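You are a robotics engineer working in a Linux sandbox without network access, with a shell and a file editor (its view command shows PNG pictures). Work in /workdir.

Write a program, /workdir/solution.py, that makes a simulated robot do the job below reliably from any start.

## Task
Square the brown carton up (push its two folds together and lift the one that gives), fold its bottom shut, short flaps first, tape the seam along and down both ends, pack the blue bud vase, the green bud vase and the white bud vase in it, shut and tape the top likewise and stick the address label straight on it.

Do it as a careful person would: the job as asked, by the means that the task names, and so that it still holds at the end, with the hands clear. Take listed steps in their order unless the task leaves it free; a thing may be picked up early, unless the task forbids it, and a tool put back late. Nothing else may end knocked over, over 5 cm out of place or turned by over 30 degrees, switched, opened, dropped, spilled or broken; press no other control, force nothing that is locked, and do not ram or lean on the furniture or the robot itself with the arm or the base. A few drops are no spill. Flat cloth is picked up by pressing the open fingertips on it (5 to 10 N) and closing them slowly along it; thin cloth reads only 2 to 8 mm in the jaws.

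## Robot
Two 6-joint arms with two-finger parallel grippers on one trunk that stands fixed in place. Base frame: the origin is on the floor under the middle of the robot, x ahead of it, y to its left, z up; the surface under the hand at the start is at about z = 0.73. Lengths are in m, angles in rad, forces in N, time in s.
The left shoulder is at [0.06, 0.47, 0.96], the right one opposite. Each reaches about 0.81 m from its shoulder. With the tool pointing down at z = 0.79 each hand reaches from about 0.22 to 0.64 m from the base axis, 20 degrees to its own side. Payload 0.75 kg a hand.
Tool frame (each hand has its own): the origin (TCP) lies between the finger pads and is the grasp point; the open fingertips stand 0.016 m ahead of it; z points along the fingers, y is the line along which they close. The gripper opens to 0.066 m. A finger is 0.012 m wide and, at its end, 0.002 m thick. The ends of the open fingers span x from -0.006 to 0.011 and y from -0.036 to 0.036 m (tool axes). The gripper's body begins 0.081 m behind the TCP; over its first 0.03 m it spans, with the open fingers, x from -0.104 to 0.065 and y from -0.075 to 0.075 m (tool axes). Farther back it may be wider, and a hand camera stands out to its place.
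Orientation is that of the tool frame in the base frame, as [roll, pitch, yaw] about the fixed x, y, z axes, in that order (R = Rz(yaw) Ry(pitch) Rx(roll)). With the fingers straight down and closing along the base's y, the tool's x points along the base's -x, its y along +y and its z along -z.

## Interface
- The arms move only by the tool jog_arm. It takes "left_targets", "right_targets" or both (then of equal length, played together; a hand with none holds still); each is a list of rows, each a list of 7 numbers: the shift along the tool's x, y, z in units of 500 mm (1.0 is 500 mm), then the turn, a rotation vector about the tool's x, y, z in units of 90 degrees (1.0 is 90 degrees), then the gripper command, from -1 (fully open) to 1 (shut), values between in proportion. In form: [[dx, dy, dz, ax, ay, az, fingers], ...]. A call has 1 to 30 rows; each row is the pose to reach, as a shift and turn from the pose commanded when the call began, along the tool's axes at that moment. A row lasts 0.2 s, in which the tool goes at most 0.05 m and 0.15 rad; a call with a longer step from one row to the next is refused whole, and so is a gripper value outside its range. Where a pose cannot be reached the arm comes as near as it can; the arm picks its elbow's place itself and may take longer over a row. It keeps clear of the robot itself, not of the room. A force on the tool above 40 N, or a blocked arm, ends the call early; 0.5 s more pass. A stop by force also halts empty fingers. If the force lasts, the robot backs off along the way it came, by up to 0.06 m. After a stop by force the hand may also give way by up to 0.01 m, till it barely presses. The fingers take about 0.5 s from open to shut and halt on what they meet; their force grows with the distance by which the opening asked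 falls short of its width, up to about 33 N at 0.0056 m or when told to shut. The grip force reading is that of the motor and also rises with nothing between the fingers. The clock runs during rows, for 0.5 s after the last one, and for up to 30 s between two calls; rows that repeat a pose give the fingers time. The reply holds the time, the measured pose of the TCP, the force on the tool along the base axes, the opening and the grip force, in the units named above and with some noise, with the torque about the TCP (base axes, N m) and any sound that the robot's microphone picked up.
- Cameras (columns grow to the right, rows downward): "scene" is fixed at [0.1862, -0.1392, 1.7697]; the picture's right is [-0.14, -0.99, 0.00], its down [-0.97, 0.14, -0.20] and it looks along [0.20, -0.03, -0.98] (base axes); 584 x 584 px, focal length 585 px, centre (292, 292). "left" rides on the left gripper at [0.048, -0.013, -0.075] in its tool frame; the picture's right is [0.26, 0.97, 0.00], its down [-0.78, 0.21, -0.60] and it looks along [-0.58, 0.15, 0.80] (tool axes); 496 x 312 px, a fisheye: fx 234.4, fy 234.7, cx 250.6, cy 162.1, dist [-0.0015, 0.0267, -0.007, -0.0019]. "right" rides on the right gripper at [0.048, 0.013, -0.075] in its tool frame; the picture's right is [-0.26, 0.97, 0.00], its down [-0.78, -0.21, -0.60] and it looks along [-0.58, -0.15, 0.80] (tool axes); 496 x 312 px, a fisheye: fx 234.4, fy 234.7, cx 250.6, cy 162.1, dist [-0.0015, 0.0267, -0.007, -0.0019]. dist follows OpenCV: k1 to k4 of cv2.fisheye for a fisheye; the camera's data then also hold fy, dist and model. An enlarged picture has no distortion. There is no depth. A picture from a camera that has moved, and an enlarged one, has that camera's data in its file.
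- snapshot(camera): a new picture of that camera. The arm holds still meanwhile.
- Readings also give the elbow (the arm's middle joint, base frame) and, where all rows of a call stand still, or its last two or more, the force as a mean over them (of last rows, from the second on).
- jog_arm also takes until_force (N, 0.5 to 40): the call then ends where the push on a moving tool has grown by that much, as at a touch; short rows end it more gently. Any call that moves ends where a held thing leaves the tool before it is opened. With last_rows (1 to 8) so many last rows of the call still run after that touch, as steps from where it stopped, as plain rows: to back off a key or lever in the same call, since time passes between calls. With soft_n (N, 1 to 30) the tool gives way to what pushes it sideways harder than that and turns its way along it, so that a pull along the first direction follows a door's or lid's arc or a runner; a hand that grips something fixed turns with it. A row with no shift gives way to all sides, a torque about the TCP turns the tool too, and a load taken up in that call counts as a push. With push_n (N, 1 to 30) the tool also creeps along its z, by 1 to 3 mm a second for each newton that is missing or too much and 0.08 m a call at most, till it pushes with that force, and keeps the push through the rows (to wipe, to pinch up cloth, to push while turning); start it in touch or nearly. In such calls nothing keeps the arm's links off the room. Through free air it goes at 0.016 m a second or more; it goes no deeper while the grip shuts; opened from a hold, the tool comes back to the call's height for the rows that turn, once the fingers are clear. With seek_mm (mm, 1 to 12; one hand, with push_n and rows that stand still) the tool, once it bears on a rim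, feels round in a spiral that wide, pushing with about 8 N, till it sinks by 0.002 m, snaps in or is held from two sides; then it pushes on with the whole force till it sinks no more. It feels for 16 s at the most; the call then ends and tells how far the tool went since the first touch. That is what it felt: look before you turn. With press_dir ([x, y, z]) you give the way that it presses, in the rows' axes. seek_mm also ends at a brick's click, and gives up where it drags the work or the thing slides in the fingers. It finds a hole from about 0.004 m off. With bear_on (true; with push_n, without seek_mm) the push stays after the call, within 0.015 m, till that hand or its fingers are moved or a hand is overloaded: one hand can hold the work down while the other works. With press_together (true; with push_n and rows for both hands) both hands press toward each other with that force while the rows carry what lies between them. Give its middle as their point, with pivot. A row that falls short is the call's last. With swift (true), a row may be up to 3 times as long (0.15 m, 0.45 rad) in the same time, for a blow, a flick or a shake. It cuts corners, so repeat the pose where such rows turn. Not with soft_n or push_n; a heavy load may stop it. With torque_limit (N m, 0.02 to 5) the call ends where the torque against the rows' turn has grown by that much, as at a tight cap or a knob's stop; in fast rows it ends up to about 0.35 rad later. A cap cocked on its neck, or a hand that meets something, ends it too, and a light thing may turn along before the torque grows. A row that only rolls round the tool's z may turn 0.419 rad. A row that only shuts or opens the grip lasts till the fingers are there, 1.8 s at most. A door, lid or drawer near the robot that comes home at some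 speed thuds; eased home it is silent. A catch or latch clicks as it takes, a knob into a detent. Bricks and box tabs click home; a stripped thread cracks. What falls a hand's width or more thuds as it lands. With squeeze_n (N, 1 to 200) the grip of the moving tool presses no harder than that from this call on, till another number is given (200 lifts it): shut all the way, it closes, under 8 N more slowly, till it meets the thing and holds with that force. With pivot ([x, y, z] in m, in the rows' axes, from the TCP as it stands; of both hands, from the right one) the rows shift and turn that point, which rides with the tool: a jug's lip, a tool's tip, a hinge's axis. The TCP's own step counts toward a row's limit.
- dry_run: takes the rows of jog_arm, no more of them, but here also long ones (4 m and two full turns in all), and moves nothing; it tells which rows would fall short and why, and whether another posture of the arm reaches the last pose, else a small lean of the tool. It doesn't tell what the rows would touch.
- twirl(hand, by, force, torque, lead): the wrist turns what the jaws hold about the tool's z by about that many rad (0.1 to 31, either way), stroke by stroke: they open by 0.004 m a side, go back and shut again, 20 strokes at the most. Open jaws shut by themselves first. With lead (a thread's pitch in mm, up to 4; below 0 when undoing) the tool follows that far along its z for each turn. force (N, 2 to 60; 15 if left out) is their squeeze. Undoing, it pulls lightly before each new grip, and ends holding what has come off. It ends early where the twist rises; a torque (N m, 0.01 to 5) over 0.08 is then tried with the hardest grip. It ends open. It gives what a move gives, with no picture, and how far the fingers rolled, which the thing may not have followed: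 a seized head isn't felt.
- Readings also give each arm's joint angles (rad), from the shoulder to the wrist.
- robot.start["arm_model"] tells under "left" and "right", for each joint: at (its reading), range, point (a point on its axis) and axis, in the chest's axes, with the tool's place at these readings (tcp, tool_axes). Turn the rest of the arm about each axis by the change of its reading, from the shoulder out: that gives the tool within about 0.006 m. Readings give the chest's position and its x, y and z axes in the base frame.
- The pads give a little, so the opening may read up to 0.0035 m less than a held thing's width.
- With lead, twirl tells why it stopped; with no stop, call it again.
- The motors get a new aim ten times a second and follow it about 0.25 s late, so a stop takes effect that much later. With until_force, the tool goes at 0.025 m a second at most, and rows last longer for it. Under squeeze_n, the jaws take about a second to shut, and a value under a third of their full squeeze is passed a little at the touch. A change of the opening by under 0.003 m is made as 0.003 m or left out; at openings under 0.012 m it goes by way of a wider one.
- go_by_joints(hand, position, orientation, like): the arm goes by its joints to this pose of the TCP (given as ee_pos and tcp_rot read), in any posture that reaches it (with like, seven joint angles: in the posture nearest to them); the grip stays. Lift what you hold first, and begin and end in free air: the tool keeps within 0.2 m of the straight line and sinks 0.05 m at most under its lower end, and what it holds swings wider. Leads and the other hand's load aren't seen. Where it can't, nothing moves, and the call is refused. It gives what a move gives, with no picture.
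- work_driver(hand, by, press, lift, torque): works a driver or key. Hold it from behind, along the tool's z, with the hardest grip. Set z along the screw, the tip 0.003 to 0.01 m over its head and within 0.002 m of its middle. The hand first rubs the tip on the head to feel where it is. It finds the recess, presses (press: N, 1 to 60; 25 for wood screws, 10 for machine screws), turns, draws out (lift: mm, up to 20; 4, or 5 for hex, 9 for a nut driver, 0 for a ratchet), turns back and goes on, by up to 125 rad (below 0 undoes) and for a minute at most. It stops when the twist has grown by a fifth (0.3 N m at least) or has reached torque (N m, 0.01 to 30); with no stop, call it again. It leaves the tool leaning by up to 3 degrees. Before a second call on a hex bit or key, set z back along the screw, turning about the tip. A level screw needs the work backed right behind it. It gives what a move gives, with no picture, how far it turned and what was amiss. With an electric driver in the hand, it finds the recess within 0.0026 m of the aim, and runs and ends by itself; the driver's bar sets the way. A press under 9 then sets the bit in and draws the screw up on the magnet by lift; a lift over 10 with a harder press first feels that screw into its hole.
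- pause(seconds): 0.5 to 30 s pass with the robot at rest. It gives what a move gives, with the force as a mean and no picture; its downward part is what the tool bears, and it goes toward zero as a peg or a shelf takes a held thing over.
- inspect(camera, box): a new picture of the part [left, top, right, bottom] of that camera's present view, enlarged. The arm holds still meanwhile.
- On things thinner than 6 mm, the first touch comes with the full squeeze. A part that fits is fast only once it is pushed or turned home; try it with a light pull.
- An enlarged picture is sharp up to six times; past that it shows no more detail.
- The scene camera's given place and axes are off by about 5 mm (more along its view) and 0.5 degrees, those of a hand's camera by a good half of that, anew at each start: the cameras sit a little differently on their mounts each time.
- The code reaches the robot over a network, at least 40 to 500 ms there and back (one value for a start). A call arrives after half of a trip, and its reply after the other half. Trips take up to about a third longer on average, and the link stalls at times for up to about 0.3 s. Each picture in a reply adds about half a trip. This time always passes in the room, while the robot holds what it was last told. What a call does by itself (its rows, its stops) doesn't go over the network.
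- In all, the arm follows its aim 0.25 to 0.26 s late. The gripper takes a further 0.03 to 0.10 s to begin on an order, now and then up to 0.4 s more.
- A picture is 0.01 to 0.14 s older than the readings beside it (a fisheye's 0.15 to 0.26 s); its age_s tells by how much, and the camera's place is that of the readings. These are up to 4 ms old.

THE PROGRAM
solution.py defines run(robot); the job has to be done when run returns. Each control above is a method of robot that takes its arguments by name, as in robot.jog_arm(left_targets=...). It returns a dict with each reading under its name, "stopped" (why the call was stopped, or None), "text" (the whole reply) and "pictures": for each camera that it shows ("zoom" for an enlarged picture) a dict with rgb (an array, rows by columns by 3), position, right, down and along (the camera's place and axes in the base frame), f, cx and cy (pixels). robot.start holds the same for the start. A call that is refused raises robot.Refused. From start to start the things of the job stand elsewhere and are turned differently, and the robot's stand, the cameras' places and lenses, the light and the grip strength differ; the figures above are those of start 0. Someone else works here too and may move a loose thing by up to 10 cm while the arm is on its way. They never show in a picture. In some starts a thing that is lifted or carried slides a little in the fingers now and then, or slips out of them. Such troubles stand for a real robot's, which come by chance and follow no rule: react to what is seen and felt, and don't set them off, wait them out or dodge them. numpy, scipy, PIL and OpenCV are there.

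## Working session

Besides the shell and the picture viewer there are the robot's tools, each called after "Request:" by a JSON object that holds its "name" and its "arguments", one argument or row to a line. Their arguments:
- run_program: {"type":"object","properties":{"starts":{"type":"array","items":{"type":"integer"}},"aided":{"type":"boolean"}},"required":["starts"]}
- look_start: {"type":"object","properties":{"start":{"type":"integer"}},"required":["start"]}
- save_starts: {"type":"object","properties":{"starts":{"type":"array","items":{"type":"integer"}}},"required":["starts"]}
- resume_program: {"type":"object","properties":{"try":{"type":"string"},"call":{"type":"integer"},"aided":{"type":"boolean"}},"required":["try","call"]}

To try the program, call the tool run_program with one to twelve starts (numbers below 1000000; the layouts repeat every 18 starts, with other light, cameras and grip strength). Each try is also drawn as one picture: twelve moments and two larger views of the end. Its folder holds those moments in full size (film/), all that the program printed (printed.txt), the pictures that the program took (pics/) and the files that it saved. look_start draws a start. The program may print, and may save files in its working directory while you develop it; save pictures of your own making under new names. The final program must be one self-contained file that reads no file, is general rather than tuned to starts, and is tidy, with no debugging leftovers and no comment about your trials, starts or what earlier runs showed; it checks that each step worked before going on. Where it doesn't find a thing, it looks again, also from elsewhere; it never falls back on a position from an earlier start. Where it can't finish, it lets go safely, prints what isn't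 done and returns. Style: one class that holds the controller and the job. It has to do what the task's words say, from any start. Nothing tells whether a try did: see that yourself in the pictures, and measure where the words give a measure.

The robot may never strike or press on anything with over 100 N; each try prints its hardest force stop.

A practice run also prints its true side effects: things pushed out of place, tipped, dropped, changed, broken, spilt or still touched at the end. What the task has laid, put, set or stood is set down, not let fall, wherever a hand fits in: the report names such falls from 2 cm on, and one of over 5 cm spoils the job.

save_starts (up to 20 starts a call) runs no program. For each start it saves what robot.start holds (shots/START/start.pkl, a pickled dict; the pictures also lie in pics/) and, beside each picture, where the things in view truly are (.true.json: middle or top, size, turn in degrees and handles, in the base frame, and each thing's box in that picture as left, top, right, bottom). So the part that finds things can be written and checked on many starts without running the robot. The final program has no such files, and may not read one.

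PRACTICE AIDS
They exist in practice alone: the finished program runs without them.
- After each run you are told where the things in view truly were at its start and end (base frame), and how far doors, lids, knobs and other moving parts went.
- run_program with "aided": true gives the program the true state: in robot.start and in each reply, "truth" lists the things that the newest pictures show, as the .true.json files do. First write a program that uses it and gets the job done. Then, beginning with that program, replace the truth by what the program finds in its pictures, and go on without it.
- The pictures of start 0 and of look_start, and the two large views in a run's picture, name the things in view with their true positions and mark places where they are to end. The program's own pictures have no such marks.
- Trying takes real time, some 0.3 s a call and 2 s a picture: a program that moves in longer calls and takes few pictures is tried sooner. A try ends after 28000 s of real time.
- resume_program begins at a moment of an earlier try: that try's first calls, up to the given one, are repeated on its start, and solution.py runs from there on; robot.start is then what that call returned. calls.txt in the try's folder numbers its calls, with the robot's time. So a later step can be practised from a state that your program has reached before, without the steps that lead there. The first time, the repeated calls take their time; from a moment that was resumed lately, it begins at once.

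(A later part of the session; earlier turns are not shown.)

Request:
{"name": "run_program", "arguments": {
  "starts": [4106,4107,4108,4109,4110,4111]
}}

```text
start 4106: the program ran to its end; ended at 1719 s after 1017 calls; force stops 8, the hardest at 51 N; side effects: none; picture: runs/174_start4106/film.png
truly, at the start (base frame, m): bud vase middle [0.383, 0.098, 0.777], turned 88.0 degrees; brown carton inside top [0.439, -0.207, 0.798], turned -89.0 degrees; bud vase middle [0.388, 0.002, 0.777], turned 88.0 degrees; bud vase middle [0.467, 0.053, 0.777], turned 88.0 degrees; address label middle [0.594, 0.073, 0.805], turned -88.0 degrees; brown carton left bottom flap middle [0.403, -0.173, 0.738], turned to 0.0 degrees (shut 90.0, open 0.0); brown carton front bottom flap middle [0.4, -0.208, 0.732], turned to 0.0 degrees (shut 90.0, open 0.0); brown carton left wall middle [0.48, -0.171, 0.738], turned to 2.0 degrees (shut 90.0, open 0.0); brown carton back bottom flap middle [0.402, -0.338, 0.74], turned to 0.0 degrees (shut 90.0, open 0.0); brown carton left top flap middle [0.558, -0.169, 0.738], turned to 0.0 degrees (shut 90.0, open 0.0); brown carton back wall middle [0.484, -0.336, 0.74], turned to 178.0 degrees (shut 90.0, open 0.0); brown carton front top flap middle [0.562, -0.204, 0.732], turned to 0.0 degrees (shut 90.0, open 0.0); vase board middle [0.424, 0.049, 0.736], turned -92.0 degrees; brown carton back top flap middle [0.565, -0.334, 0.74], turned to 0.0 degrees (shut 90.0, open 0.0); label feeder middle [0.626, 0.074, 0.767], turned -88.0 degrees; red tape gun middle [0.51, -0.51, 0.759], turned 12.0 degrees
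truly, at the end (base frame, m): brown carton middle [0.458, -0.115, 0.78], turned -39.0 degrees; bud vase middle [0.407, -0.197, 0.768], turned -61.0 degrees; brown carton inside top [0.416, -0.167, 0.738], turned -39.0 degrees; bud vase middle [0.454, -0.154, 0.77], turned 79.0 degrees; bud vase middle [0.388, -0.149, 0.772], turned 65.0 degrees; address label middle [0.594, 0.073, 0.805], turned -88.0 degrees; brown carton back top flap middle [0.373, -0.226, 0.861], turned to -9.2 degrees (shut 90.0, open 0.0); brown carton left top flap middle [0.361, -0.122, 0.84], turned to 61.7 degrees (shut 90.0, open 0.0); brown carton back wall middle [0.377, -0.222, 0.78], turned to 91.7 degrees (shut 90.0, open 0.0); brown carton left wall middle [0.338, -0.105, 0.78], turned to 88.3 degrees (shut 90.0, open 0.0); brown carton right top flap middle [0.47, -0.212, 0.826], turned to 86.2 degrees (shut 90.0, open 0.0); brown carton front top flap middle [0.461, -0.111, 0.861], turned to -9.2 degrees (shut 90.0, open 0.0); brown carton left bottom flap middle [0.364, -0.125, 0.735], turned to 89.6 degrees (shut 90.0, open 0.0); brown carton back bottom flap middle [0.398, -0.196, 0.732], turned to 90.0 degrees (shut 90.0, open 0.0); brown carton right wall middle [0.497, -0.232, 0.78], turned to 88.3 degrees (shut 90.0, open 0.0); brown carton front bottom flap middle [0.437, -0.141, 0.732], turned to 90.0 degrees (shut 90.0, open 0.0)
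truly, parts that move: brown carton left bottom flap turns from 90 (shut) to 0 (open) degrees: 0 at the start, 0 to 142.1 on the way, 89.6 at the end; brown carton front bottom flap turns from 90 (shut) to 0 (open) degrees: 0 at the start, -18.6 to 90.4 on the way, 90 at the end; brown carton left wall turns from 90 (shut) to 0 (open) degrees: 2 at the start, 2 to 135 on the way, 88.3 at the end; brown carton back bottom flap turns from 90 (shut) to 0 (open) degrees: 0 at the start, -27.1 to 90.4 on the way, 90 at the end; brown carton left top flap turns from 90 (shut) to 0 (open) degrees: 0 at the start, -1.2 to 103.9 on the way, 61.7 at the end; brown carton back wall turns from 90 (shut) to 0 (open) degrees: 178 at the start, 45 to 178 on the way, 91.7 at the end; brown carton front top flap turns from 90 (shut) to 0 (open) degrees: 0 at the start, -21.2 to 3.4 on the way, -9.2 at the end; brown carton back top flap turns from 90 (shut) to 0 (open) degrees: 0 at the start, -22.3 to 1.4 on the way, -9.2 at the end
Trouble with folding the short top flaps: an arm was stopped: stopped in row 4 (right hand): the force on the tool passed its limit at 43 N (the readings are from after the stop); the commanded pose is now the measured one.
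Trouble with folding the short top flaps: an arm was stopped: stopped in row 3 (right hand): the force on the tool passed its limit at 51 N (the readings are from after the stop); the commanded pose is now the measured one.
Trouble with folding the short top flaps: an arm was stopped: stopped in row 3 (right hand): the force on the tool passed its limit at 47 N (the readings are from after the stop); the commanded pose is now the measured one.
Trouble with folding the short top flaps: an arm was stopped: stopped in row 3 (right hand): the force on the tool passed its limit at 50 N (the readings are from after the stop); the commanded pose is now the measured one.
Not done: folding the short top flaps, shutting and taping the top, sticking the label on, laying the tape gun back.

start 4107: the program ran to its end; ended at 1724 s after 1054 calls; force stops 0; side effects: none; picture: runs/174_start4107/film.png
truly, at the start (base frame, m): bud vase middle [0.38, 0.05, 0.777], turned 71.0 degrees; brown carton inside top [0.447, -0.244, 0.798], turned -109.0 degrees; bud vase middle [0.356, -0.044, 0.777], turned 71.0 degrees; bud vase middle [0.447, -0.019, 0.777], turned 71.0 degrees; address label middle [0.59, 0.017, 0.805], turned -110.0 degrees; brown carton back wall middle [0.445, -0.38, 0.74], turned to 178.0 degrees (shut 90.0, open 0.0); brown carton back bottom flap middle [0.368, -0.354, 0.74], turned to 0.0 degrees (shut 90.0, open 0.0); brown carton back top flap middle [0.522, -0.407, 0.74], turned to 0.0 degrees (shut 90.0, open 0.0); brown carton front bottom flap middle [0.41, -0.231, 0.732], turned to 0.0 degrees (shut 90.0, open 0.0); brown carton left wall middle [0.498, -0.224, 0.738], turned to 2.0 degrees (shut 90.0, open 0.0);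 vase board middle [0.405, -0.01, 0.736], turned -109.0 degrees; brown carton left bottom flap middle [0.425, -0.199, 0.738], turned to 0.0 degrees (shut 90.0, open 0.0); brown carton front top flap middle [0.564, -0.284, 0.732], turned to 0.0 degrees (shut 90.0, open 0.0); brown carton left top flap middle [0.571, -0.249, 0.738], turned to 0.0 degrees (shut 90.0, open 0.0); red tape gun middle [0.47, -0.57, 0.759], turned -10.0 degrees; label feeder middle [0.62, 0.006, 0.767], turned -110.0 degrees
truly, at the end (base frame, m): brown carton middle [0.432, -0.148, 0.78], turned -38.0 degrees; address label middle [0.415, -0.178, 0.83], turned -127.0 degrees; brown carton left top flap middle [0.337, -0.159, 0.824], turned to 90.0 degrees (shut 90.0, open 0.0); brown carton back top flap middle [0.371, -0.229, 0.828], turned to 89.8 degrees (shut 90.0, open 0.0); brown carton left wall middle [0.311, -0.139, 0.78], turned to 89.4 degrees (shut 90.0, open 0.0); brown carton back wall middle [0.351, -0.255, 0.78], turned to 90.6 degrees (shut 90.0, open 0.0); brown carton front top flap middle [0.412, -0.175, 0.828], turned to 90.4 degrees (shut 90.0, open 0.0); brown carton right top flap middle [0.446, -0.244, 0.824], turned to 90.1 degrees (shut 90.0, open 0.0); brown carton right wall middle [0.472, -0.264, 0.78], turned to 89.4 degrees (shut 90.0, open 0.0); vase board middle [0.419, 0.028, 0.736], turned -110.0 degrees
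truly, parts that move: brown carton back wall turns from 90 (shut) to 0 (open) degrees: 178 at the start, 45 to 178 on the way, 90.6 at the end; brown carton back bottom flap turns from 90 (shut) to 0 (open) degrees: 0 at the start, -31.1 to 90.4 on the way, 90 at the end; brown carton back top flap turns from 90 (shut) to 0 (open) degrees: 0 at the start, -25.6 to 90.4 on the way, 89.8 at the end; brown carton front bottom flap turns from 90 (shut) to 0 (open) degrees: 0 at the start, -24.8 to 90.4 on the way, 90 at the end; brown carton left wall turns from 90 (shut) to 0 (open) degrees: 2 at the start, 2 to 135 on the way, 89.4 at the end; brown carton left bottom flap turns from 90 (shut) to 0 (open) degrees: 0 at the start, 0 to 138.7 on the way, 89.6 at the end; brown carton front top flap turns from 90 (shut) to 0 (open) degrees: 0 at the start, -25.2 to 90.4 on the way, 90.4 at the end; brown carton left top flap turns from 90 (shut) to 0 (open) degrees: 0 at the start, 0 to 138.9 on the way, 90 at the end
The carton is packed, taped and labelled.

start 4108: the program ran to its end; ended at 1648 s after 1092 calls; force stops 0; side effects: none; picture: runs/174_start4108/film.png
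truly, at the start (base frame, m): brown carton middle [0.471, -0.28, 0.732], turned -113.0 degrees; bud vase middle [0.444, 0.028, 0.777], turned 8.0 degrees; brown carton inside top [0.432, -0.264, 0.798], turned -113.0 degrees; bud vase middle [0.35, 0.006, 0.777], turned 8.0 degrees; bud vase middle [0.414, -0.064, 0.777], turned 8.0 degrees; address label middle [0.581, -0.046, 0.805], turned -61.0 degrees; brown carton back wall middle [0.421, -0.4, 0.74], turned to 178.0 degrees (shut 90.0, open 0.0); brown carton back top flap middle [0.496, -0.432, 0.74], turned to 0.0 degrees (shut 90.0, open 0.0); brown carton back bottom flap middle [0.346, -0.369, 0.74], turned to 0.0 degrees (shut 90.0, open 0.0); brown carton front top flap middle [0.546, -0.312, 0.732], turned to 0.0 degrees (shut 90.0, open 0.0); brown carton left wall middle [0.485, -0.248, 0.738], turned to 2.0 degrees (shut 90.0, open 0.0); vase board middle [0.403, -0.022, 0.736], turned -172.0 degrees; brown carton front bottom flap middle [0.396, -0.249, 0.732], turned to 0.0 degrees (shut 90.0, open 0.0); brown carton left top flap middle [0.556, -0.278, 0.738], turned to 0.0 degrees (shut 90.0, open 0.0); brown carton left bottom flap middle [0.414, -0.218, 0.738], turned to 0.0 degrees (shut 90.0, open 0.0); red tape gun middle [0.475, -0.626, 0.759], turned 4.0 degrees
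truly, at the end (base frame, m): brown carton middle [0.437, -0.152, 0.78], turned -36.0 degrees; address label middle [0.42, -0.181, 0.83], turned -126.0 degrees; brown carton left top flap middle [0.342, -0.165, 0.824], turned to 90.4 degrees (shut 90.0, open 0.0); brown carton back top flap middle [0.378, -0.233, 0.828], turned to 89.8 degrees (shut 90.0, open 0.0); brown carton left wall middle [0.315, -0.146, 0.78], turned to 89.9 degrees (shut 90.0, open 0.0); brown carton back wall middle [0.358, -0.26, 0.78], turned to 90.1 degrees (shut 90.0, open 0.0); brown carton front top flap middle [0.417, -0.178, 0.828], turned to 90.4 degrees (shut 90.0, open 0.0); brown carton right top flap middle [0.453, -0.246, 0.824], turned to 90.5 degrees (shut 90.0, open 0.0); brown carton right wall middle [0.48, -0.266, 0.78], turned to 89.9 degrees (shut 90.0, open 0.0); vase board middle [0.398, 0.018, 0.736], turned -173.0 degrees
truly, parts that move: brown carton back wall turns from 90 (shut) to 0 (open) degrees: 178 at the start, 45 to 178 on the way, 90.1 at the end; brown carton back top flap turns from 90 (shut) to 0 (open) degrees: 0 at the start, -22.9 to 90.4 on the way, 89.8 at the end; brown carton back bottom flap turns from 90 (shut) to 0 (open) degrees: 0 at the start, -31.7 to 90.4 on the way, 90 at the end; brown carton front top flap turns from 90 (shut) to 0 (open) degrees: 0 at the start, -27 to 90.4 on the way, 90.4 at the end; brown carton left wall turns from 90 (shut) to 0 (open) degrees: 2 at the start, 2 to 135.1 on the way, 89.9 at the end; brown carton front bottom flap turns from 90 (shut) to 0 (open) degrees: 0 at the start, -20.7 to 90.4 on the way, 90 at the end; brown carton left top flap turns from 90 (shut) to 0 (open) degrees: 0 at the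 start, 0 to 138.6 on the way, 90.4 at the end; brown carton left bottom flap turns from 90 (shut) to 0 (open) degrees: 0 at the start, 0 to 139.4 on the way, 89.6 at the end
Trouble with turning the carton over: an arm fell short of a pose.
The carton is packed, taped and labelled.

start 4109: the program ran to its end; ended at 1722 s after 1176 calls; force stops 0; side effects: none; picture: runs/174_start4109/film.png
truly, at the start (base frame, m): brown carton middle [0.392, -0.125, 0.732], turned -96.0 degrees; bud vase middle [0.446, 0.205, 0.777], turned -15.0 degrees; brown carton inside top [0.351, -0.121, 0.798], turned -96.0 degrees; bud vase middle [0.352, 0.222, 0.777], turned -15.0 degrees; bud vase middle [0.383, 0.133, 0.777], turned -15.0 degrees; address label middle [0.551, 0.175, 0.805], turned -91.0 degrees; label feeder middle [0.583, 0.174, 0.767], turned -91.0 degrees; vase board middle [0.389, 0.176, 0.736], turned 165.0 degrees; brown carton left bottom flap middle [0.319, -0.082, 0.738], turned to 0.0 degrees (shut 90.0, open 0.0); brown carton front bottom flap middle [0.312, -0.116, 0.732], turned to 0.0 degrees (shut 90.0, open 0.0); brown carton left wall middle [0.396, -0.09, 0.738], turned to 2.0 degrees (shut 90.0, open 0.0); brown carton back bottom flap middle [0.297, -0.245, 0.74], turned to 0.0 degrees (shut 90.0, open 0.0); brown carton left top flap middle [0.473, -0.099, 0.738], turned to 0.0 degrees (shut 90.0, open 0.0); brown carton front top flap middle [0.473, -0.134, 0.732], turned to 0.0 degrees (shut 90.0, open 0.0); brown carton back wall middle [0.378, -0.254, 0.74], turned to 178.0 degrees (shut 90.0, open 0.0); brown carton back top flap middle [0.459, -0.264, 0.74], turned to 0.0 degrees (shut 90.0, open 0.0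)
truly, at the end (base frame, m): brown carton middle [0.441, -0.115, 0.78], turned -40.0 degrees; address label middle [0.424, -0.146, 0.83], turned -128.0 degrees; brown carton back top flap middle [0.377, -0.193, 0.828], turned to 89.8 degrees (shut 90.0, open 0.0); brown carton left top flap middle [0.346, -0.122, 0.824], turned to 90.0 degrees (shut 90.0, open 0.0); brown carton back wall middle [0.356, -0.219, 0.78], turned to 90.7 degrees (shut 90.0, open 0.0); brown carton left wall middle [0.32, -0.101, 0.78], turned to 89.3 degrees (shut 90.0, open 0.0); brown carton front top flap middle [0.419, -0.141, 0.828], turned to 90.4 degrees (shut 90.0, open 0.0); brown carton right top flap middle [0.451, -0.211, 0.824], turned to 90.1 degrees (shut 90.0, open 0.0); vase board middle [0.399, 0.212, 0.736], turned 165.0 degrees; brown carton right wall middle [0.476, -0.233, 0.78], turned to 89.3 degrees (shut 90.0, open 0.0); red tape gun middle [0.447, -0.422, 0.759], turned -16.0 degrees
truly, parts that move: brown carton left bottom flap turns from 90 (shut) to 0 (open) degrees: 0 at the start, 0 to 139.4 on the way, 89.6 at the end; brown carton front bottom flap turns from 90 (shut) to 0 (open) degrees: 0 at the start, -24.8 to 90.5 on the way, 90 at the end; brown carton left wall turns from 90 (shut) to 0 (open) degrees: 2 at the start, 2 to 135 on the way, 89.3 at the end; brown carton back bottom flap turns from 90 (shut) to 0 (open) degrees: 0 at the start, -25.2 to 90.5 on the way, 90 at the end; brown carton left top flap turns from 90 (shut) to 0 (open) degrees: 0 at the start, 0 to 138.8 on the way, 90 at the end; brown carton front top flap turns from 90 (shut) to 0 (open) degrees: 0 at the start, -25.8 to 90.4 on the way, 90.4 at the end; brown carton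 back wall turns from 90 (shut) to 0 (open) degrees: 178 at the start, 45 to 178 on the way, 90.7 at the end; brown carton back top flap turns from 90 (shut) to 0 (open) degrees: 0 at the start, -26.3 to 90.4 on the way, 89.8 at the end
Trouble with packing the blue vase: the blue vase has been moved.
The carton is packed, taped and labelled.

start 4110: the program ran to its end; ended at 1553 s after 1077 calls; force stops 0; side effects: none; picture: runs/174_start4110/film.png
truly, at the start (base frame, m): bud vase middle [0.432, 0.086, 0.777], turned -28.0 degrees; brown carton inside top [0.452, -0.187, 0.798], turned -99.0 degrees; bud vase middle [0.343, 0.124, 0.777], turned -28.0 degrees; bud vase middle [0.353, 0.03, 0.777], turned -28.0 degrees; address label middle [0.537, 0.098, 0.805], turned -88.0 degrees; vase board middle [0.369, 0.07, 0.736], turned 152.0 degrees; brown carton back bottom flap middle [0.393, -0.309, 0.74], turned to 0.0 degrees (shut 90.0, open 0.0); brown carton front bottom flap middle [0.413, -0.181, 0.732], turned to 0.0 degrees (shut 90.0, open 0.0); brown carton left bottom flap middle [0.423, -0.147, 0.738], turned to 0.0 degrees (shut 90.0, open 0.0); label feeder middle [0.569, 0.099, 0.767], turned -88.0 degrees; brown carton back wall middle [0.473, -0.322, 0.74], turned to 178.0 degrees (shut 90.0, open 0.0); brown carton left wall middle [0.499, -0.159, 0.738], turned to 2.0 degrees (shut 90.0, open 0.0); brown carton back top flap middle [0.553, -0.335, 0.74], turned to 0.0 degrees (shut 90.0, open 0.0); brown carton left top flap middle [0.576, -0.172, 0.738], turned to 0.0 degrees (shut 90.0, open 0.0); brown carton front top flap middle [0.574, -0.207, 0.732], turned to 0.0 degrees (shut 90.0, open 0.0); red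 tape gun middle [0.423, -0.515, 0.759], turned -11.0 degrees
truly, at the end (base frame, m): brown carton middle [0.44, -0.128, 0.78], turned -39.0 degrees; address label middle [0.425, -0.155, 0.83], turned -128.0 degrees; brown carton left top flap middle [0.345, -0.137, 0.824], turned to 90.0 degrees (shut 90.0, open 0.0); brown carton back top flap middle [0.378, -0.206, 0.828], turned to 89.7 degrees (shut 90.0, open 0.0); brown carton back wall middle [0.357, -0.232, 0.78], turned to 90.3 degrees (shut 90.0, open 0.0); brown carton left wall middle [0.319, -0.116, 0.78], turned to 89.7 degrees (shut 90.0, open 0.0); brown carton front top flap middle [0.419, -0.153, 0.828], turned to 90.4 degrees (shut 90.0, open 0.0); brown carton right top flap middle [0.452, -0.223, 0.824], turned to 90.0 degrees (shut 90.0, open 0.0); vase board middle [0.369, 0.07, 0.736], turned 152.0 degrees
truly, parts that move: brown carton back bottom flap turns from 90 (shut) to 0 (open) degrees: 0 at the start, -30.4 to 90.6 on the way, 90 at the end; brown carton front bottom flap turns from 90 (shut) to 0 (open) degrees: 0 at the start, -22.3 to 90.6 on the way, 90 at the end; brown carton left bottom flap turns from 90 (shut) to 0 (open) degrees: 0 at the start, 0 to 138 on the way, 89.7 at the end; brown carton back wall turns from 90 (shut) to 0 (open) degrees: 178 at the start, 45 to 178 on the way, 90.3 at the end; brown carton left wall turns from 90 (shut) to 0 (open) degrees: 2 at the start, 2 to 135 on the way, 89.7 at the end; brown carton back top flap turns from 90 (shut) to 0 (open) degrees: 0 at the start, -26 to 90.4 on the way, 89.7 at the end; brown carton left top flap turns from 90 (shut) to 0 (open) degrees: 0 at the start, 0 to 137.3 on the way, 90 at the end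; brown carton front top flap turns from 90 (shut) to 0 (open) degrees: 0 at the start, -24.7 to 90.4 on the way, 90.4 at the end
Trouble with packing the green vase: the green vase has been moved.
The carton is packed, taped and labelled.

start 4111: the program ran to its end; ended at 1534 s after 1005 calls; force stops 0; side effects: none; picture: runs/174_start4111/film.png
truly, at the start (base frame, m): brown carton middle [0.394, -0.246, 0.732], turned -107.0 degrees; bud vase middle [0.431, -0.011, 0.777], turned -81.0 degrees; brown carton inside top [0.354, -0.233, 0.798], turned -107.0 degrees; bud vase middle [0.408, 0.083, 0.777], turned -81.0 degrees; bud vase middle [0.339, 0.018, 0.777], turned -81.0 degrees; address label middle [0.542, -0.048, 0.805], turned -86.0 degrees; brown carton front top flap middle [0.472, -0.27, 0.732], turned to 0.0 degrees (shut 90.0, open 0.0); brown carton left top flap middle [0.479, -0.236, 0.738], turned to 0.0 degrees (shut 90.0, open 0.0); brown carton left wall middle [0.405, -0.212, 0.738], turned to 2.0 degrees (shut 90.0, open 0.0); vase board middle [0.381, 0.03, 0.736], turned 99.0 degrees; brown carton back top flap middle [0.433, -0.394, 0.74], turned to 0.0 degrees (shut 90.0, open 0.0); brown carton back wall middle [0.355, -0.37, 0.74], turned to 178.0 degrees (shut 90.0, open 0.0); brown carton left bottom flap middle [0.331, -0.189, 0.738], turned to 0.0 degrees (shut 90.0, open 0.0); brown carton front bottom flap middle [0.317, -0.221, 0.732], turned to 0.0 degrees (shut 90.0, open 0.0); brown carton back bottom flap middle [0.278, -0.345, 0.74], turned to 0.0 degrees (shut 90.0, open 0.0); label feeder middle [0.574, -0.046, 0.767], turned -86.0 degrees
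truly, at the end (base frame, m): brown carton middle [0.429, -0.158, 0.78], turned -38.0 degrees; address label middle [0.412, -0.19, 0.83], turned -127.0 degrees; brown carton left top flap middle [0.335, -0.169, 0.824], turned to 90.0 degrees (shut 90.0, open 0.0); brown carton back top flap middle [0.369, -0.239, 0.828], turned to 89.7 degrees (shut 90.0, open 0.0); brown carton left wall middle [0.308, -0.15, 0.78], turned to 88.8 degrees (shut 90.0, open 0.0); brown carton back wall middle [0.349, -0.265, 0.78], turned to 91.2 degrees (shut 90.0, open 0.0); brown carton front top flap middle [0.409, -0.185, 0.828], turned to 90.4 degrees (shut 90.0, open 0.0); brown carton right top flap middle [0.443, -0.254, 0.824], turned to 90.1 degrees (shut 90.0, open 0.0); brown carton right wall middle [0.47, -0.274, 0.78], turned to 88.8 degrees (shut 90.0, open 0.0); vase board middle [0.381, 0.03, 0.736], turned 99.0 degrees
truly, parts that move: brown carton front top flap turns from 90 (shut) to 0 (open) degrees: 0 at the start, -28.1 to 90.4 on the way, 90.4 at the end; brown carton left top flap turns from 90 (shut) to 0 (open) degrees: 0 at the start, 0 to 139.2 on the way, 90 at the end; brown carton left wall turns from 90 (shut) to 0 (open) degrees: 2 at the start, 2 to 135.1 on the way, 88.8 at the end; brown carton back top flap turns from 90 (shut) to 0 (open) degrees: 0 at the start, -22.5 to 90.4 on the way, 89.7 at the end; brown carton back wall turns from 90 (shut) to 0 (open) degrees: 178 at the start, 45 to 178 on the way, 91.2 at the end; brown carton left bottom flap turns from 90 (shut) to 0 (open) degrees: 0 at the start, 0 to 140.9 on the way, 89.7 at the end; brown carton front bottom flap turns from 90 (shut) to 0 (open) degrees: 0 at the start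, -19.1 to 90.4 on the way, 90 at the end; brown carton back bottom flap turns from 90 (shut) to 0 (open) degrees: 0 at the start, -31.5 to 90.4 on the way, 90 at the end
The carton is packed, taped and labelled.
```

```bash
cd /workdir; md5sum solution.py; ls runs/174_start4106 runs/174_start4106/film; ls runs/174_start4106/pics | tail -40; cat runs/174_start4106/printed.txt
```

```text
ea40be378465714262bc316317065ef1  solution.py
runs/174_start4106:
calls.txt
film
film.png
pics
printed.txt
solution.py

runs/174_start4106/film:
00_0s.png
01_65s.png
02_137s.png
03_249s.png
04_447s.png
05_615s.png
06_766s.png
07_972s.png
08_1194s.png
09_1381s.png
10_1576s.png
11_1719s.png
855_zoom.json
855_zoom.png
859_left.json
859_left.png
863_right.json
863_right.png
870_zoom.json
870_zoom.png
885_zoom.json
885_zoom.png
901_scene.json
901_scene.png
904_zoom.json
904_zoom.png
908_left.json
908_left.png
911_left.json
911_left.png
916_right.json
916_right.png
921_right.json
921_right.png
929_zoom.json
929_zoom.png
944_zoom.json
944_zoom.png
960_scene.json
960_scene.png
963_zoom.json
963_zoom.png
967_left.json
967_left.png
970_left.json
970_left.png
975_right.json
975_right.png
980_right.json
980_right.png
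988_zoom.json
988_zoom.png
Trouble with folding the short top flaps: an arm was stopped: stopped in row 4 (right hand): the force on the tool passed its limit at 43 N (the readings are from after the stop); the commanded pose is now the measured one.
Trouble with folding the short top flaps: an arm was stopped: stopped in row 3 (right hand): the force on the tool passed its limit at 51 N (the readings are from after the stop); the commanded pose is now the measured one.
Trouble with folding the short top flaps: an arm was stopped: stopped in row 3 (right hand): the force on the tool passed its limit at 47 N (the readings are from after the stop); the commanded pose is now the measured one.
Trouble with folding the short top flaps: an arm was stopped: stopped in row 3 (right hand): the force on the tool passed its limit at 50 N (the readings are from after the stop); the commanded pose is now the measured one.
Not done: folding the short top flaps, shutting and taping the top, sticking the label on, laying the tape gun back.
```

View /workdir/runs/174_start4106/film.png

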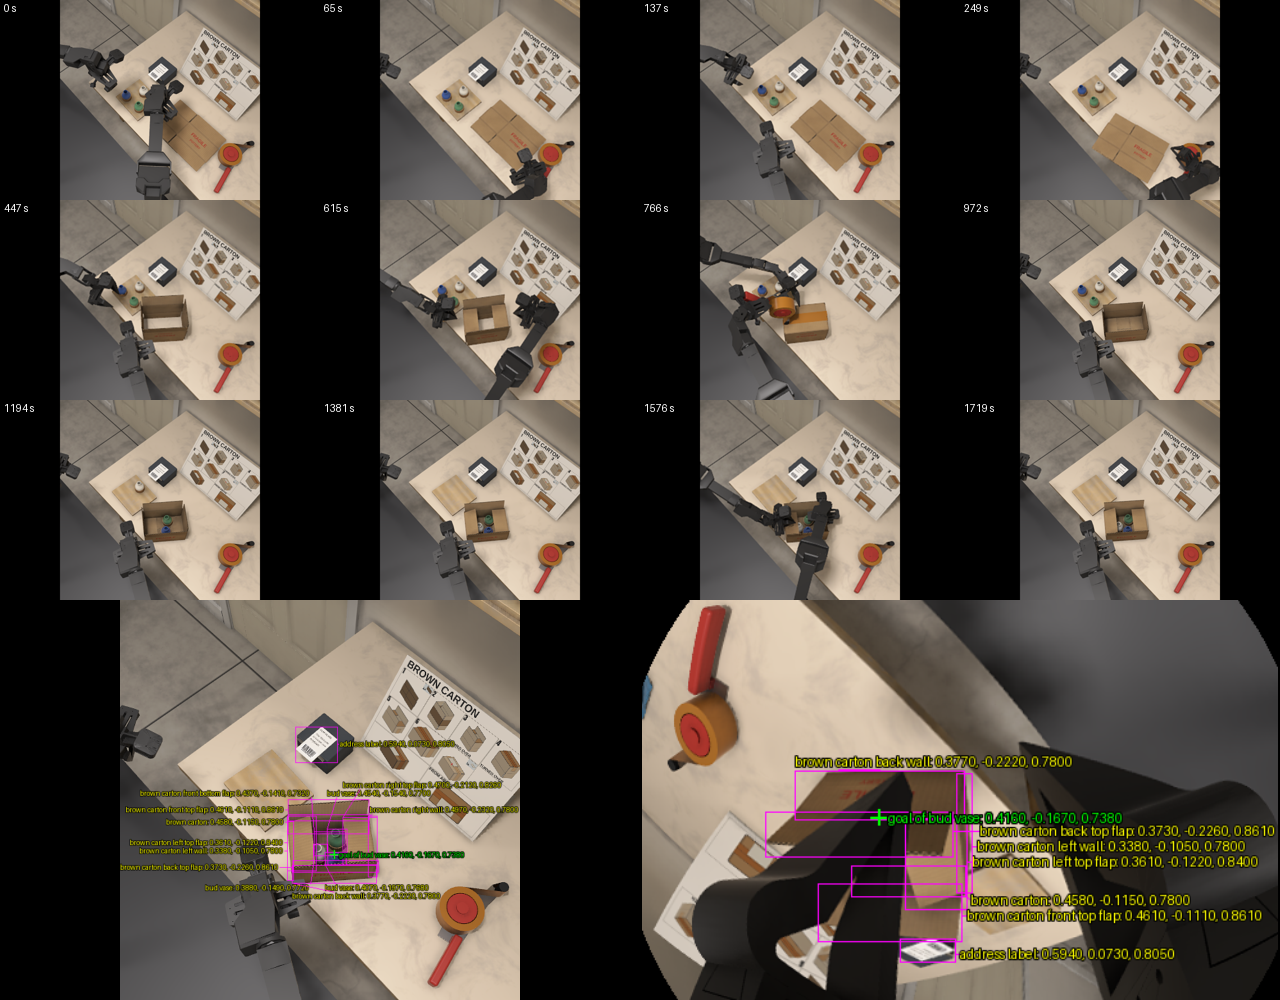

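```bash
cd /workdir; sed -n 775,905p runs/174_start4106/calls.txt | cut -c1-220
```

```text
775 1250.9 s pause
776 1251.1 s snapshot
777 1253.3 s jog_arm
778 1255.8 s jog_arm
779 1257.1 s pause
780 1259.1 s jog_arm
781 1260.3 s pause
782 1260.6 s snapshot
783 1263.2 s jog_arm
784 1265.3 s jog_arm
785 1265.6 s inspect
786 1269.0 s jog_arm
787 1272.2 s jog_arm
788 1273.2 s jog_arm
789 1274.5 s jog_arm
790 1276.4 s jog_arm
791 1277.8 s jog_arm
792 1279.2 s jog_arm
793 1280.5 s go_by_joints
794 1281.7 s pause
795 1282.0 s snapshot
796 1283.1 s go_by_joints
797 1285.0 s go_by_joints
798 1285.3 s snapshot
799 1286.4 s go_by_joints
800 1287.4 s go_by_joints
801 1287.7 s inspect
802 1289.2 s jog_arm
803 1291.1 s go_by_joints
804 1292.3 s pause
805 1292.5 s snapshot
806 1294.5 s go_by_joints
807 1296.0 s go_by_joints
808 1297.3 s pause
809 1297.6 s snapshot
810 1299.2 s go_by_joints
811 1301.0 s jog_arm
812 1303.0 s go_by_joints
813 1304.5 s jog_arm
814 1306.8 s go_by_joints
815 1308.0 s jog_arm
816 1308.2 s inspect
817 1310.0 s jog_arm
818 1313.8 s jog_arm
819 1318.6 s pause
820 1320.9 s jog_arm
821 1322.5 s jog_arm
822 1323.8 s jog_arm
823 1326.2 s jog_arm
824 1328.6 s jog_arm
825 1349.4 s pause
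826 1350.9 s jog_arm
827 1352.7 s jog_arm
828 1355.0 s jog_arm
829 1356.6 s jog_arm
830 1356.9 s inspect
831 1359.1 s jog_arm
832 1360.4 s jog_arm
833 1362.8 s jog_arm
834 1364.5 s jog_arm
835 1365.5 s go_by_joints
836 1366.6 s go_by_joints
837 1368.0 s jog_arm
838 1369.0 s go_by_joints
839 1370.0 s go_by_joints
840 1372.3 s jog_arm
841 1375.1 s jog_arm
842 1376.9 s go_by_joints
843 1378.7 s go_by_joints
844 1379.6 s go_by_joints
845 1380.6 s go_by_joints
846 1380.9 s snapshot
847 1382.0 s go_by_joints
848 1383.0 s go_by_joints
849 1383.2 s inspect
850 1385.0 s jog_arm
851 1387.0 s go_by_joints
852 1388.2 s pause
853 1388.5 s snapshot
854 1391.0 s go_by_joints
855 1392.2 s pause
856 1392.5 s snapshot
857 1395.1 s go_by_joints
858 1396.5 s jog_arm
859 1398.0 s go_by_joints
860 1399.2 s pause
861 1399.5 s snapshot
862 1401.7 s go_by_joints
863 1403.8 s go_by_joints
864 1404.9 s go_by_joints
865 1406.2 s pause
866 1406.4 s snapshot
867 1408.5 s go_by_joints
868 1410.4 s go_by_joints
869 1414.2 s jog_arm
870 1416.2 s go_by_joints
871 1417.8 s jog_arm
872 1420.1 s go_by_joints
873 1421.2 s jog_arm
874 1421.5 s inspect
875 1423.4 s jog_arm
876 1427.2 s jog_arm
877 1431.9 s pause
878 1434.3 s jog_arm
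879 1435.8 s jog_arm
880 1437.2 s jog_arm
881 1439.6 s jog_arm
882 1441.5 s jog_arm
883 1462.3 s pause
884 1463.8 s jog_arm
885 1465.6 s jog_arm
886 1468.0 s jog_arm
887 1469.5 s jog_arm
888 1469.8 s inspect
889 1472.5 s jog_arm
890 1473.8 s jog_arm
891 1476.2 s jog_arm
892 1478.0 s jog_arm
893 1479.0 s go_by_joints
894 1480.0 s go_by_joints
895 1481.3 s jog_arm
896 1482.3 s go_by_joints
897 1483.3 s go_by_joints
898 1485.6 s jog_arm
899 1488.3 s jog_arm
900 1490.2 s go_by_joints
901 1491.9 s go_by_joints
902 1492.9 s go_by_joints
903 1493.8 s go_by_joints
904 1494.1 s snapshot
905 1495.2 s go_by_joints
```

```bash
cd /workdir/src; ls; grep -n "def " *.py | grep -v "^t[0-9]" | grep -i -E "short|flap|crease|fold" 
```

```text
1_base.py
2_models.py
3_vision.py
4_calibration.py
5_moves.py
6_control.py
7_find.py
8_stages.py
9_job.py
dev.py
e1.py
e2.py
e3.py
ed.py
layouts.pkl
legs.pkl
lib.py
main.py
mk.sh
mock.pkl
mock.py
near.pkl
sites.pkl
t1.py
t10.py
t11.py
t12.py
t13.py
t14.py
t15.py
t16.py
t17.py
t18.py
t19.py
t2.py
t20.py
t21.py
t22.py
t23.py
t24.py
t25.py
t26.py
t27.py
t28.py
t29.py
t3.py
t30.py
t31.py
t32.py
t33.py
t34.py
t35.py
t36.py
t37.py
t38.py
t39.py
t4.py
t40.py
t41.py
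t42.py
t43.py
t44.py
t45.py
t46.py
t47.py
t48.py
t49.py
t5.py
t50.py
t51.py
t52.py
t53.py
t54.py
t55.py
t56.py
t57.py
t58.py
t59.py
t6.py
t60.py
t61.py
t62.py
t63.py
t64.py
t65.py
t66.py
t67.py
t68.py
t69.py
t7.py
t70.py
t71.py
t72.py
t73.py
t74.py
t75.py
t76.py
t77.py
t8.py
t80.py
t81.py
t82.py
t83.py
t84.py
t85.py
t86.py
t87.py
t9.py
t_util.py
wrap.py
x
5_moves.py:212:def on_flap(flap, degrees, radius, gap):
5_moves.py:228:def folding_short(side, degrees, gap=0.0):
5_moves.py:234:def tucking(flap, x, depth, force=0, opening=TUCKING):
5_moves.py:240:def folding_long(side, degrees, gap=0.0):
5_moves.py:267:def towing_way(box, site, upright, flap, roll, skew):
6_control.py:155:    def in_short_rows(orders):
7_find.py:174:    def note_box(self, place, short, long):
7_find.py:185:        def sought(flaps, degrees):
8_stages.py:120:    def pinch_flap(self, side):
8_stages.py:168:    def spread_flaps(self):
8_stages.py:181:    def tuck(self, frame, flap):
8_stages.py:192:    def fold_short_flaps(self):
8_stages.py:207:    def fold_long_flaps(self):
9_job.py:32:    def shut_short(self):
dev.py:102:    def flaps(self):
e3.py:69:sub('5_moves.py','''GUN_GRASP, GUN_OPENING =''','''def towing_way(box, site, upright, flap, roll, skew):
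e3.py:111:between('8_stages.py','    def stand_carton(','    # ------------------------------------------------------------ shutting','''    def pinch_flap(self, side):
e3.py:315:    def note_box(self, place, short, long):
e3.py:326:        def sought(flaps, degrees):
lib.py:947:def on_flap(flap, degrees, radius, gap):
lib.py:963:def folding_short(side, degrees, gap=0.0):
lib.py:969:def tucking(flap, x, depth, force=0, opening=TUCKING):
lib.py:975:def folding_long(side, degrees, gap=0.0):
lib.py:1002:def towing_way(box, site, upright, flap, roll, skew):
lib.py:1337:    def in_short_rows(orders):
lib.py:1672:    def note_box(self, place, short, long):
lib.py:1683:        def sought(flaps, degrees):
lib.py:1856:    def pinch_flap(self, side):
lib.py:1904:    def spread_flaps(self):
lib.py:1917:    def tuck(self, frame, flap):
lib.py:1928:    def fold_short_flaps(self):
lib.py:1943:    def fold_long_flaps(self):
lib.py:2548:    def shut_short(self):
```

```bash
cd /workdir/src; sed -n 160,260p 8_stages.py; sed -n 200,250p 5_moves.py; cat 9_job.py
```

```text
    def both(self, frame, step, waypoint, *spans):
        """Glides both hands through a waypoint function's values for each of the arguments in spans."""
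        self.glide(step, **{side: carry(frame, [waypoint(side, *np.atleast_1d(each)) for each in spans])
                            for side in SIDES})

    def lift_off(self, *sides, height=0.07):
        self.glide(**{side: shifted(self.goal(side), height * Z) for side in sides or SIDES})

    def spread_flaps(self):
        """Bends the long flaps outward, since the short ones cannot pass them where they lean in."""
        leans = {'left': self.box[4 + BACK] / DEG, 'right': self.box[4 + FRONT] / DEG}
        frame = self.bring({side: [spreading(side, leans[side] + 18), spreading(side, -28)] for side in SIDES},
                           STRADDLE)
        self.glide(0.006, **{side: carry(frame, [spreading(side, leans[side])]) for side in SIDES})
        self.both(frame, 0.006, spreading, -14, -28)
        self.rep('spread')  # dev
        self.wait(6)
        self.both(frame, 0.008, spreading, -14, 9)
        self.lift_off()
        self.note_box(self.box, 0, -7)

    def tuck(self, frame, flap):
        """Bends a short flap far down with one finger; the other, outside the wall, keeps the carton from sliding."""
        self.glide(grips={'right': TUCKING}, right=carry(frame, [tucking(flap, 0.07, -0.055)]))
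        self.settle(0.01, right=carry(frame, [tucking(flap, 0.067, -0.035)]))
        self.glide(0.006, right=carry(frame, [tucking(flap, 0.066, 0, 3), tucking(flap, 0.066, 0.008, 5)]))
        self.glide(0.005, {'right': 0.04}, right=carry(frame, [tucking(flap, 0.066, 0.033, 7, 0.04)]))
        self.rep('tuck')  # dev
        self.wait(20)
        self.glide(0.006, {'right': 0.06}, right=carry(frame, [tucking(flap, 0.054, 0.012, 2, 0.06)]))
        self.glide(0.015, right=carry(frame, [tucking(flap, 0.054, -0.055, 0, 0.06)]))

    def fold_short_flaps(self):
        """Folds both short flaps in together, then bends each far down, so that it springs back only to level."""
        frame = self.bring({side: WORK_POSES[side][side == 'left'] for side in SIDES})
        self.both(frame, 0.008, folding_short, *np.linspace(0, 103, 12))
        self.rep('short')  # dev
        self.wait(4)
        self.glide(0.01, right=carry(frame, [folding_short('right', a)[0] for a in (85, 70, 55, 40)]))
        self.tuck(frame, FAR)
        self.glide(0.01, left=carry(frame, [folding_short('left', a)[0] for a in (85, 70, 55, 40)]))
        self.glide(left=shifted(self.goal('left'), frame[:3, :3] @ [0.1, -0.03, 0.05]))
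        self.box[:3] += 0 if self.upright else TUCKING_SLIDE * toward(self.box[2])
        self.tuck(self.follow_box([70, self.box[4 + FRONT] / DEG, 86, self.box[4 + BACK] / DEG]), NEAR)
        self.lift_off('right')
        self.note_box(self.box, 88, -5)

    def fold_long_flaps(self):
        """Folds both long flaps in together and leaves the left hand holding them down."""
        start = min(self.box[4 + FRONT], self.box[4 + BACK], 0) / DEG
        frame = self.bring({side: [folding_long(side, start, 0.015), folding_long(side, 90)] for side in SIDES})
        self.both(frame, 0.008, folding_long, *np.linspace(start, 90, 11))
        self.rep('long')  # dev
        self.wait(6)
        self.glide(left=carry(frame, [holding_down(0, 0, 8), holding_down(0, -10, 8)]))
        self.glide(0.004, {'left': TWO_TIPS}, left=carry(frame, [holding_down(TWO_TIPS, -10, 8)]))
        self.glide(left=carry(frame, [holding_down(TWO_TIPS, 0, 10)]))
        self.rep('two')  # dev
        self.glide(left=carry(frame, [holding_down(TWO_TIPS, 0, 18)]),
                   right=carry(frame, [folding_long('right', 90)[0]]))
        self.glide(right=shifted(self.goal('right'), frame[:3, :3] @ [0, 0.05, 0.07]))
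        self.rep('held')  # dev
        self.note_box(self.box, 90, 90)

    # ------------------------------------------------------------ taping

    def hold_gun(self, grasp, name='gun'):
        self.hold('right', name, GUN_MASS, GUN_CENTRE, GUN_POINTS, grasp)

    @property
    def grasp(self):
        return self.load['right'].grasp

    def gun_way(self, place, grasp):
        """Postures from above the lying gun down to its handle. The hand may come askew, for its wrist's sake."""
        ways = []
        for skew in np.array([0, 4, -4, 8, -8]) * DEG:
            T = gun_frame(place) @ grasp
            T[:3, :3] = spin(2, skew) @ T[:3, :3]
            qs = easiest('right', [raised(T, height) for height in (0.12, 0.08, 0.04, 0)])
            ways += [] if qs is None else [(min(ease(qs), 0.1) - 0.2 * abs(skew), qs)]
        if not ways:
            raise Trouble('the tape gun is out of reach')
        return max(ways, key=lambda way: way[0])[1]

    def gun_lies_still(self):
        view = self.true(self.snapshot('right'))
        _, share, hits = refine(view, 'red', gun_shape, self.gun, [0.005, 0.005, 0.03], (0.008, 0.004))
        self.note('gun near', share, hits)  # dev
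        return share > 0.5 and hits > 8

    def lies_badly(self):
        """Whether a fallen gun lies the wrong way up, or so that the hand has no room for its working grasp."""
        way = [raised(gun_frame(self.gun) @ GUN_GRASP, height) for height in (0.12, 0.06, 0)]
        strayed = norm((self.gun - self.gun_home) * [1, 1, 0.1]) > 0.04
        return self.lie != FACE_UP or strayed and leeway('right', way, GUN_OPENING, self.obstacles(['gun'])) < 0.005

    def seize_handle(self, plan, hold):
        """Shuts the right hand on the end of a fallen gun's handle, after a close look. Gives the rest of its way."""
        def handle(place):
            return gun_shape(place, self.lie)[-1:]
    return best_site(ranges, [0.39, -0.28, -1.35], lambda site: squaring_margins(place, site, blocks))


# Flaps, tape and turning over; all in the frame of the standing carton. A waypoint is a pose and a push.

NEAR, FRONT, FAR, BACK = range(4)
STRADDLE, TWO_TIPS, TUCKING = 0.034, 0.05, 0.052  # openings
TUCKING_SLIDE = 0.009  # how far the empty carton gives way to the finger that tucks its far flap
CLAMP, LIFTING_CLAMP = 7, 10  # forces
WORK_SITE = np.array([0.4, -0.19, 147 * DEG])


def on_flap(flap, degrees, radius, gap):
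    """A spot over a flap's outer face, and the push there that bends the flap so far."""
    out, c, s = toward(flap * np.pi / 2), np.cos(degrees * DEG), np.sin(degrees * DEG)
    half, height, width = (HALF_W, LONG_H, 1) if flap % 2 else (HALF_L, SHORT_H, 0.45)
    face, moment = out * c + Z * s, width * np.interp(degrees, [-30, 0, 25, 90, 135], [-0.22, 0, 0.21, 0.35, 0.45])
    spot = out * (half + CARD / 2) + Z * height + (Z * c - out * s) * radius + face * (CARD / 2 + gap)
    return spot, -face * moment / radius


def spreading(side, degrees):
    """A half open hand astride a long flap, its inner finger on the flap."""
    flap, R = (BACK, tool(np.pi, 45)) if side == 'left' else (FRONT, tool(0, 70))
    spot, push = on_flap(flap, degrees, 0.047, -CARD)
    return tip_at(spot + 0.03 * X, R, y=-STRADDLE / 2), push * (degrees < 0)


def folding_short(side, degrees, gap=0.0):
    flap, R = (NEAR, tool(np.pi, 40)) if side == 'left' else (FAR, tool(0, np.interp(degrees, [0, 90], [62, 85]), 90))
    spot, push = on_flap(flap, degrees, 0.045, gap + 0.0025)
    return tip_at(spot, R), push


def tucking(flap, x, depth, force=0, opening=TUCKING):
    """The right hand upright astride an end wall, its inner fingertip on the short flap so far from the middle."""
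    middle = toward(flap * np.pi / 2) * (x + opening / 2) + [0, -0.002, SHORT_H - depth]
    return tip_at(middle, tool(0, 90, 90)), -Z * force


def folding_long(side, degrees, gap=0.0):
    flap, R = (BACK, tool(135 * DEG, 40)) if side == 'left' else (FRONT, tool(-90 * DEG, 33))
    spot, push = on_flap(flap, degrees, 0.05, gap + 0.003)
    return tip_at(spot + 0.02 * X, R), push


def holding_down(opening, roll, force, gap=0.0):
    """The left hand with a fingertip on the shut back flap; opened and rolled level, it holds the front one too."""
    return tip_at([0.02, -0.017, LONG_H + CARD / 2 + gap], tool(135 * DEG, 40, roll), 0.007, opening / 2), -Z * force


    # ------------------------------------------------------------ the job

    def square(self):
        """Opens the flat carton into a square tube that lies on a long wall."""
        if self.retrying:
            self.measure_tube()
        if abs(self.tube[3] - np.pi / 2) > 8 * DEG:
            self.make_room()
            self.drag_flat()
            self.open_carton()
            self.find_tube()
        if abs(self.tube[3] - np.pi / 2) > 8 * DEG:
            raise Trouble('the carton is not square')

    def stand(self):
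        """Stands the tube, bottom up, where both hands can work on it."""
        self.site = plan_work(self.obstacles(['carton']), self.edge)[0]
        self.note('site', self.site, min(work_margins(self.site, self.obstacles(['carton']), self.edge)))  # dev
        if self.retrying:
            self.find_carton(False)
        if not self.stands:
            self.stand_carton()
        self.find_box()

    def spread(self, lean=-6):
        """Bends the long flaps outward unless both already lean by so many degrees."""
        self.place_box()
        if max(self.box[4 + FRONT], self.box[4 + BACK]) > lean * DEG:
            self.spread_flaps()
            self.find_box()

    def shut_short(self):
        """Folds the short flaps in and checks that they stay down."""
        self.spread(-1)
        self.fold_short_flaps()
        self.find_box()
        if min(self.box[4 + NEAR], self.box[4 + FAR]) < 76 * DEG:
            raise Trouble('a short flap stands too high')

    def shut_and_tape(self):
        """Folds the long flaps in, tapes them and checks the seam and both ends."""
        self.place_box()
        if self.retrying and self.tape_is_on():
            return
        self.fold_long_flaps()
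        self.take_gun()
        self.tape_seam()
        self.put_gun()
        self.find_box()
        if not self.tape_is_on():
            raise Trouble('the tape does not cover the seam and both ends')

    def turn(self):
        """Turns the carton onto its shut bottom, by way of its back wall."""
        if self.retrying:
            self.find_carton(True)
        if not self.upright:
            self.find_box()
            self.lay_down()
            self.find_tube()
        if not self.stands:
            self.stand_carton()
        self.find_box()

    def pack(self, colour):
        """Sets a vase into the carton and checks that it is there."""
        self.place_box()
        place = self.packed_at(colour) if self.retrying else None
        if place is None:
            self.park()
            self.find_vases(list(self.vases))
            self.park()
            self.pack_vase(colour)
            if self.packed_at(colour) is None:
                raise Trouble(f'the {colour} vase was not seen in the carton')
            place = self.slots[0][0]
        self.slots.remove(min(self.slots, key=lambda slot: norm(np.subtract(slot[0], place))))
        del self.vases[colour]
        self.blocks.pop(colour, None)

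    def stick_label(self):
        """Sticks the label on a long top flap and checks that it lies straight."""
        if self.load['left'].name == 'label':
            self.find_box()
        else:
            self.place_box()
            if not self.retrying or self.label_turn() is None:
                self.take_label()
        if self.load['left'].name == 'label':
            self.lay_label()
        self.smooth_label()
        self.find_box()
        turn = self.label_turn()
        if turn is None or turn > 5 * DEG:
            raise Trouble('the label does not lie straight on the carton')

    def return_gun(self):
        """Lays the gun back if it is not in its place, and takes the hands clear."""
        if self.gun_home is not None:
            self.take_gun()
            self.put_gun()
        self.park()

    def recover(self):
        """Takes the hands clear of the work and puts back what they hold."""
        for side in ('right', 'left'):
            now = self.goal(side)
            back = shifted(now, -0.04 * now[:3, 2] * (now[2, 2] > -0.77 and not self.load[side].name))
            over_carton = self.stands and norm(now[:2, 3] - self.box[:2]) < 0.08
            for rise in (0.995 - now[2, 3] if over_carton else 0.09, 0.05, 0.02) if now[2, 3] < 0.97 else ():
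                try:
                    self.glide(0.015, **{side: [back, raised(back, rise)]})
                    break
                except Trouble:
                    continue
        for side in SIDES:
            if self.load[side].name == 'gun':
                self.put_gun()
            elif self.load[side].name == 'hanging gun':
                self.lay_gun()
            elif self.load[side].name in COLOURS:
                self.set_vase_down(side, self.vases[self.load[side].name])
        self.park()

    def gets_clear(self):
        """Tries a few times to recover. Tells whether that worked."""
        for _ in range(4):
            with suppress(Exception):
                self.recover()
                return True
        return False

    def attempt(self, name, step):
        """Does a step, and again after trouble. Tells whether it got done."""
        for tries in range(4):
            self.retrying = tries > 0
            try:
                self.keep_watch()
                step()
                return True
            except Exception as trouble:
                print(f'Trouble with {name}: {trouble}.')
                if not self.gets_clear():
                    break
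        if self.load['left'].name == 'label':
            with suppress(Trouble, self.robot.Refused):
                self.put_label_back()
        return False

    def steps(self):
        return [('looking round', self.survey),
                ('squaring the carton', self.square),
                ('standing the carton', self.stand),
                ('spreading the bottom flaps', self.spread),
                ('folding the short bottom flaps', self.shut_short),
                ('shutting and taping the bottom', self.shut_and_tape),
                ('turning the carton over', self.turn),
                ('spreading the top flaps', self.spread),
                *[(f'packing the {colour} vase', partial(self.pack, colour)) for colour in COLOURS],
                ('folding the short top flaps', self.shut_short),
                ('shutting and taping the top', self.shut_and_tape),
                ('sticking the label on', self.stick_label),
                ('laying the tape gun back', self.return_gun)]

    def work(self):
        steps = self.steps()
        for k, (name, step) in enumerate(steps):
            if not self.attempt(name, step):
                print('Not done: ' + ', '.join(name for name, _ in steps[k:]) + '.')
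                return
        print('The carton is packed, taped and labelled.')
```

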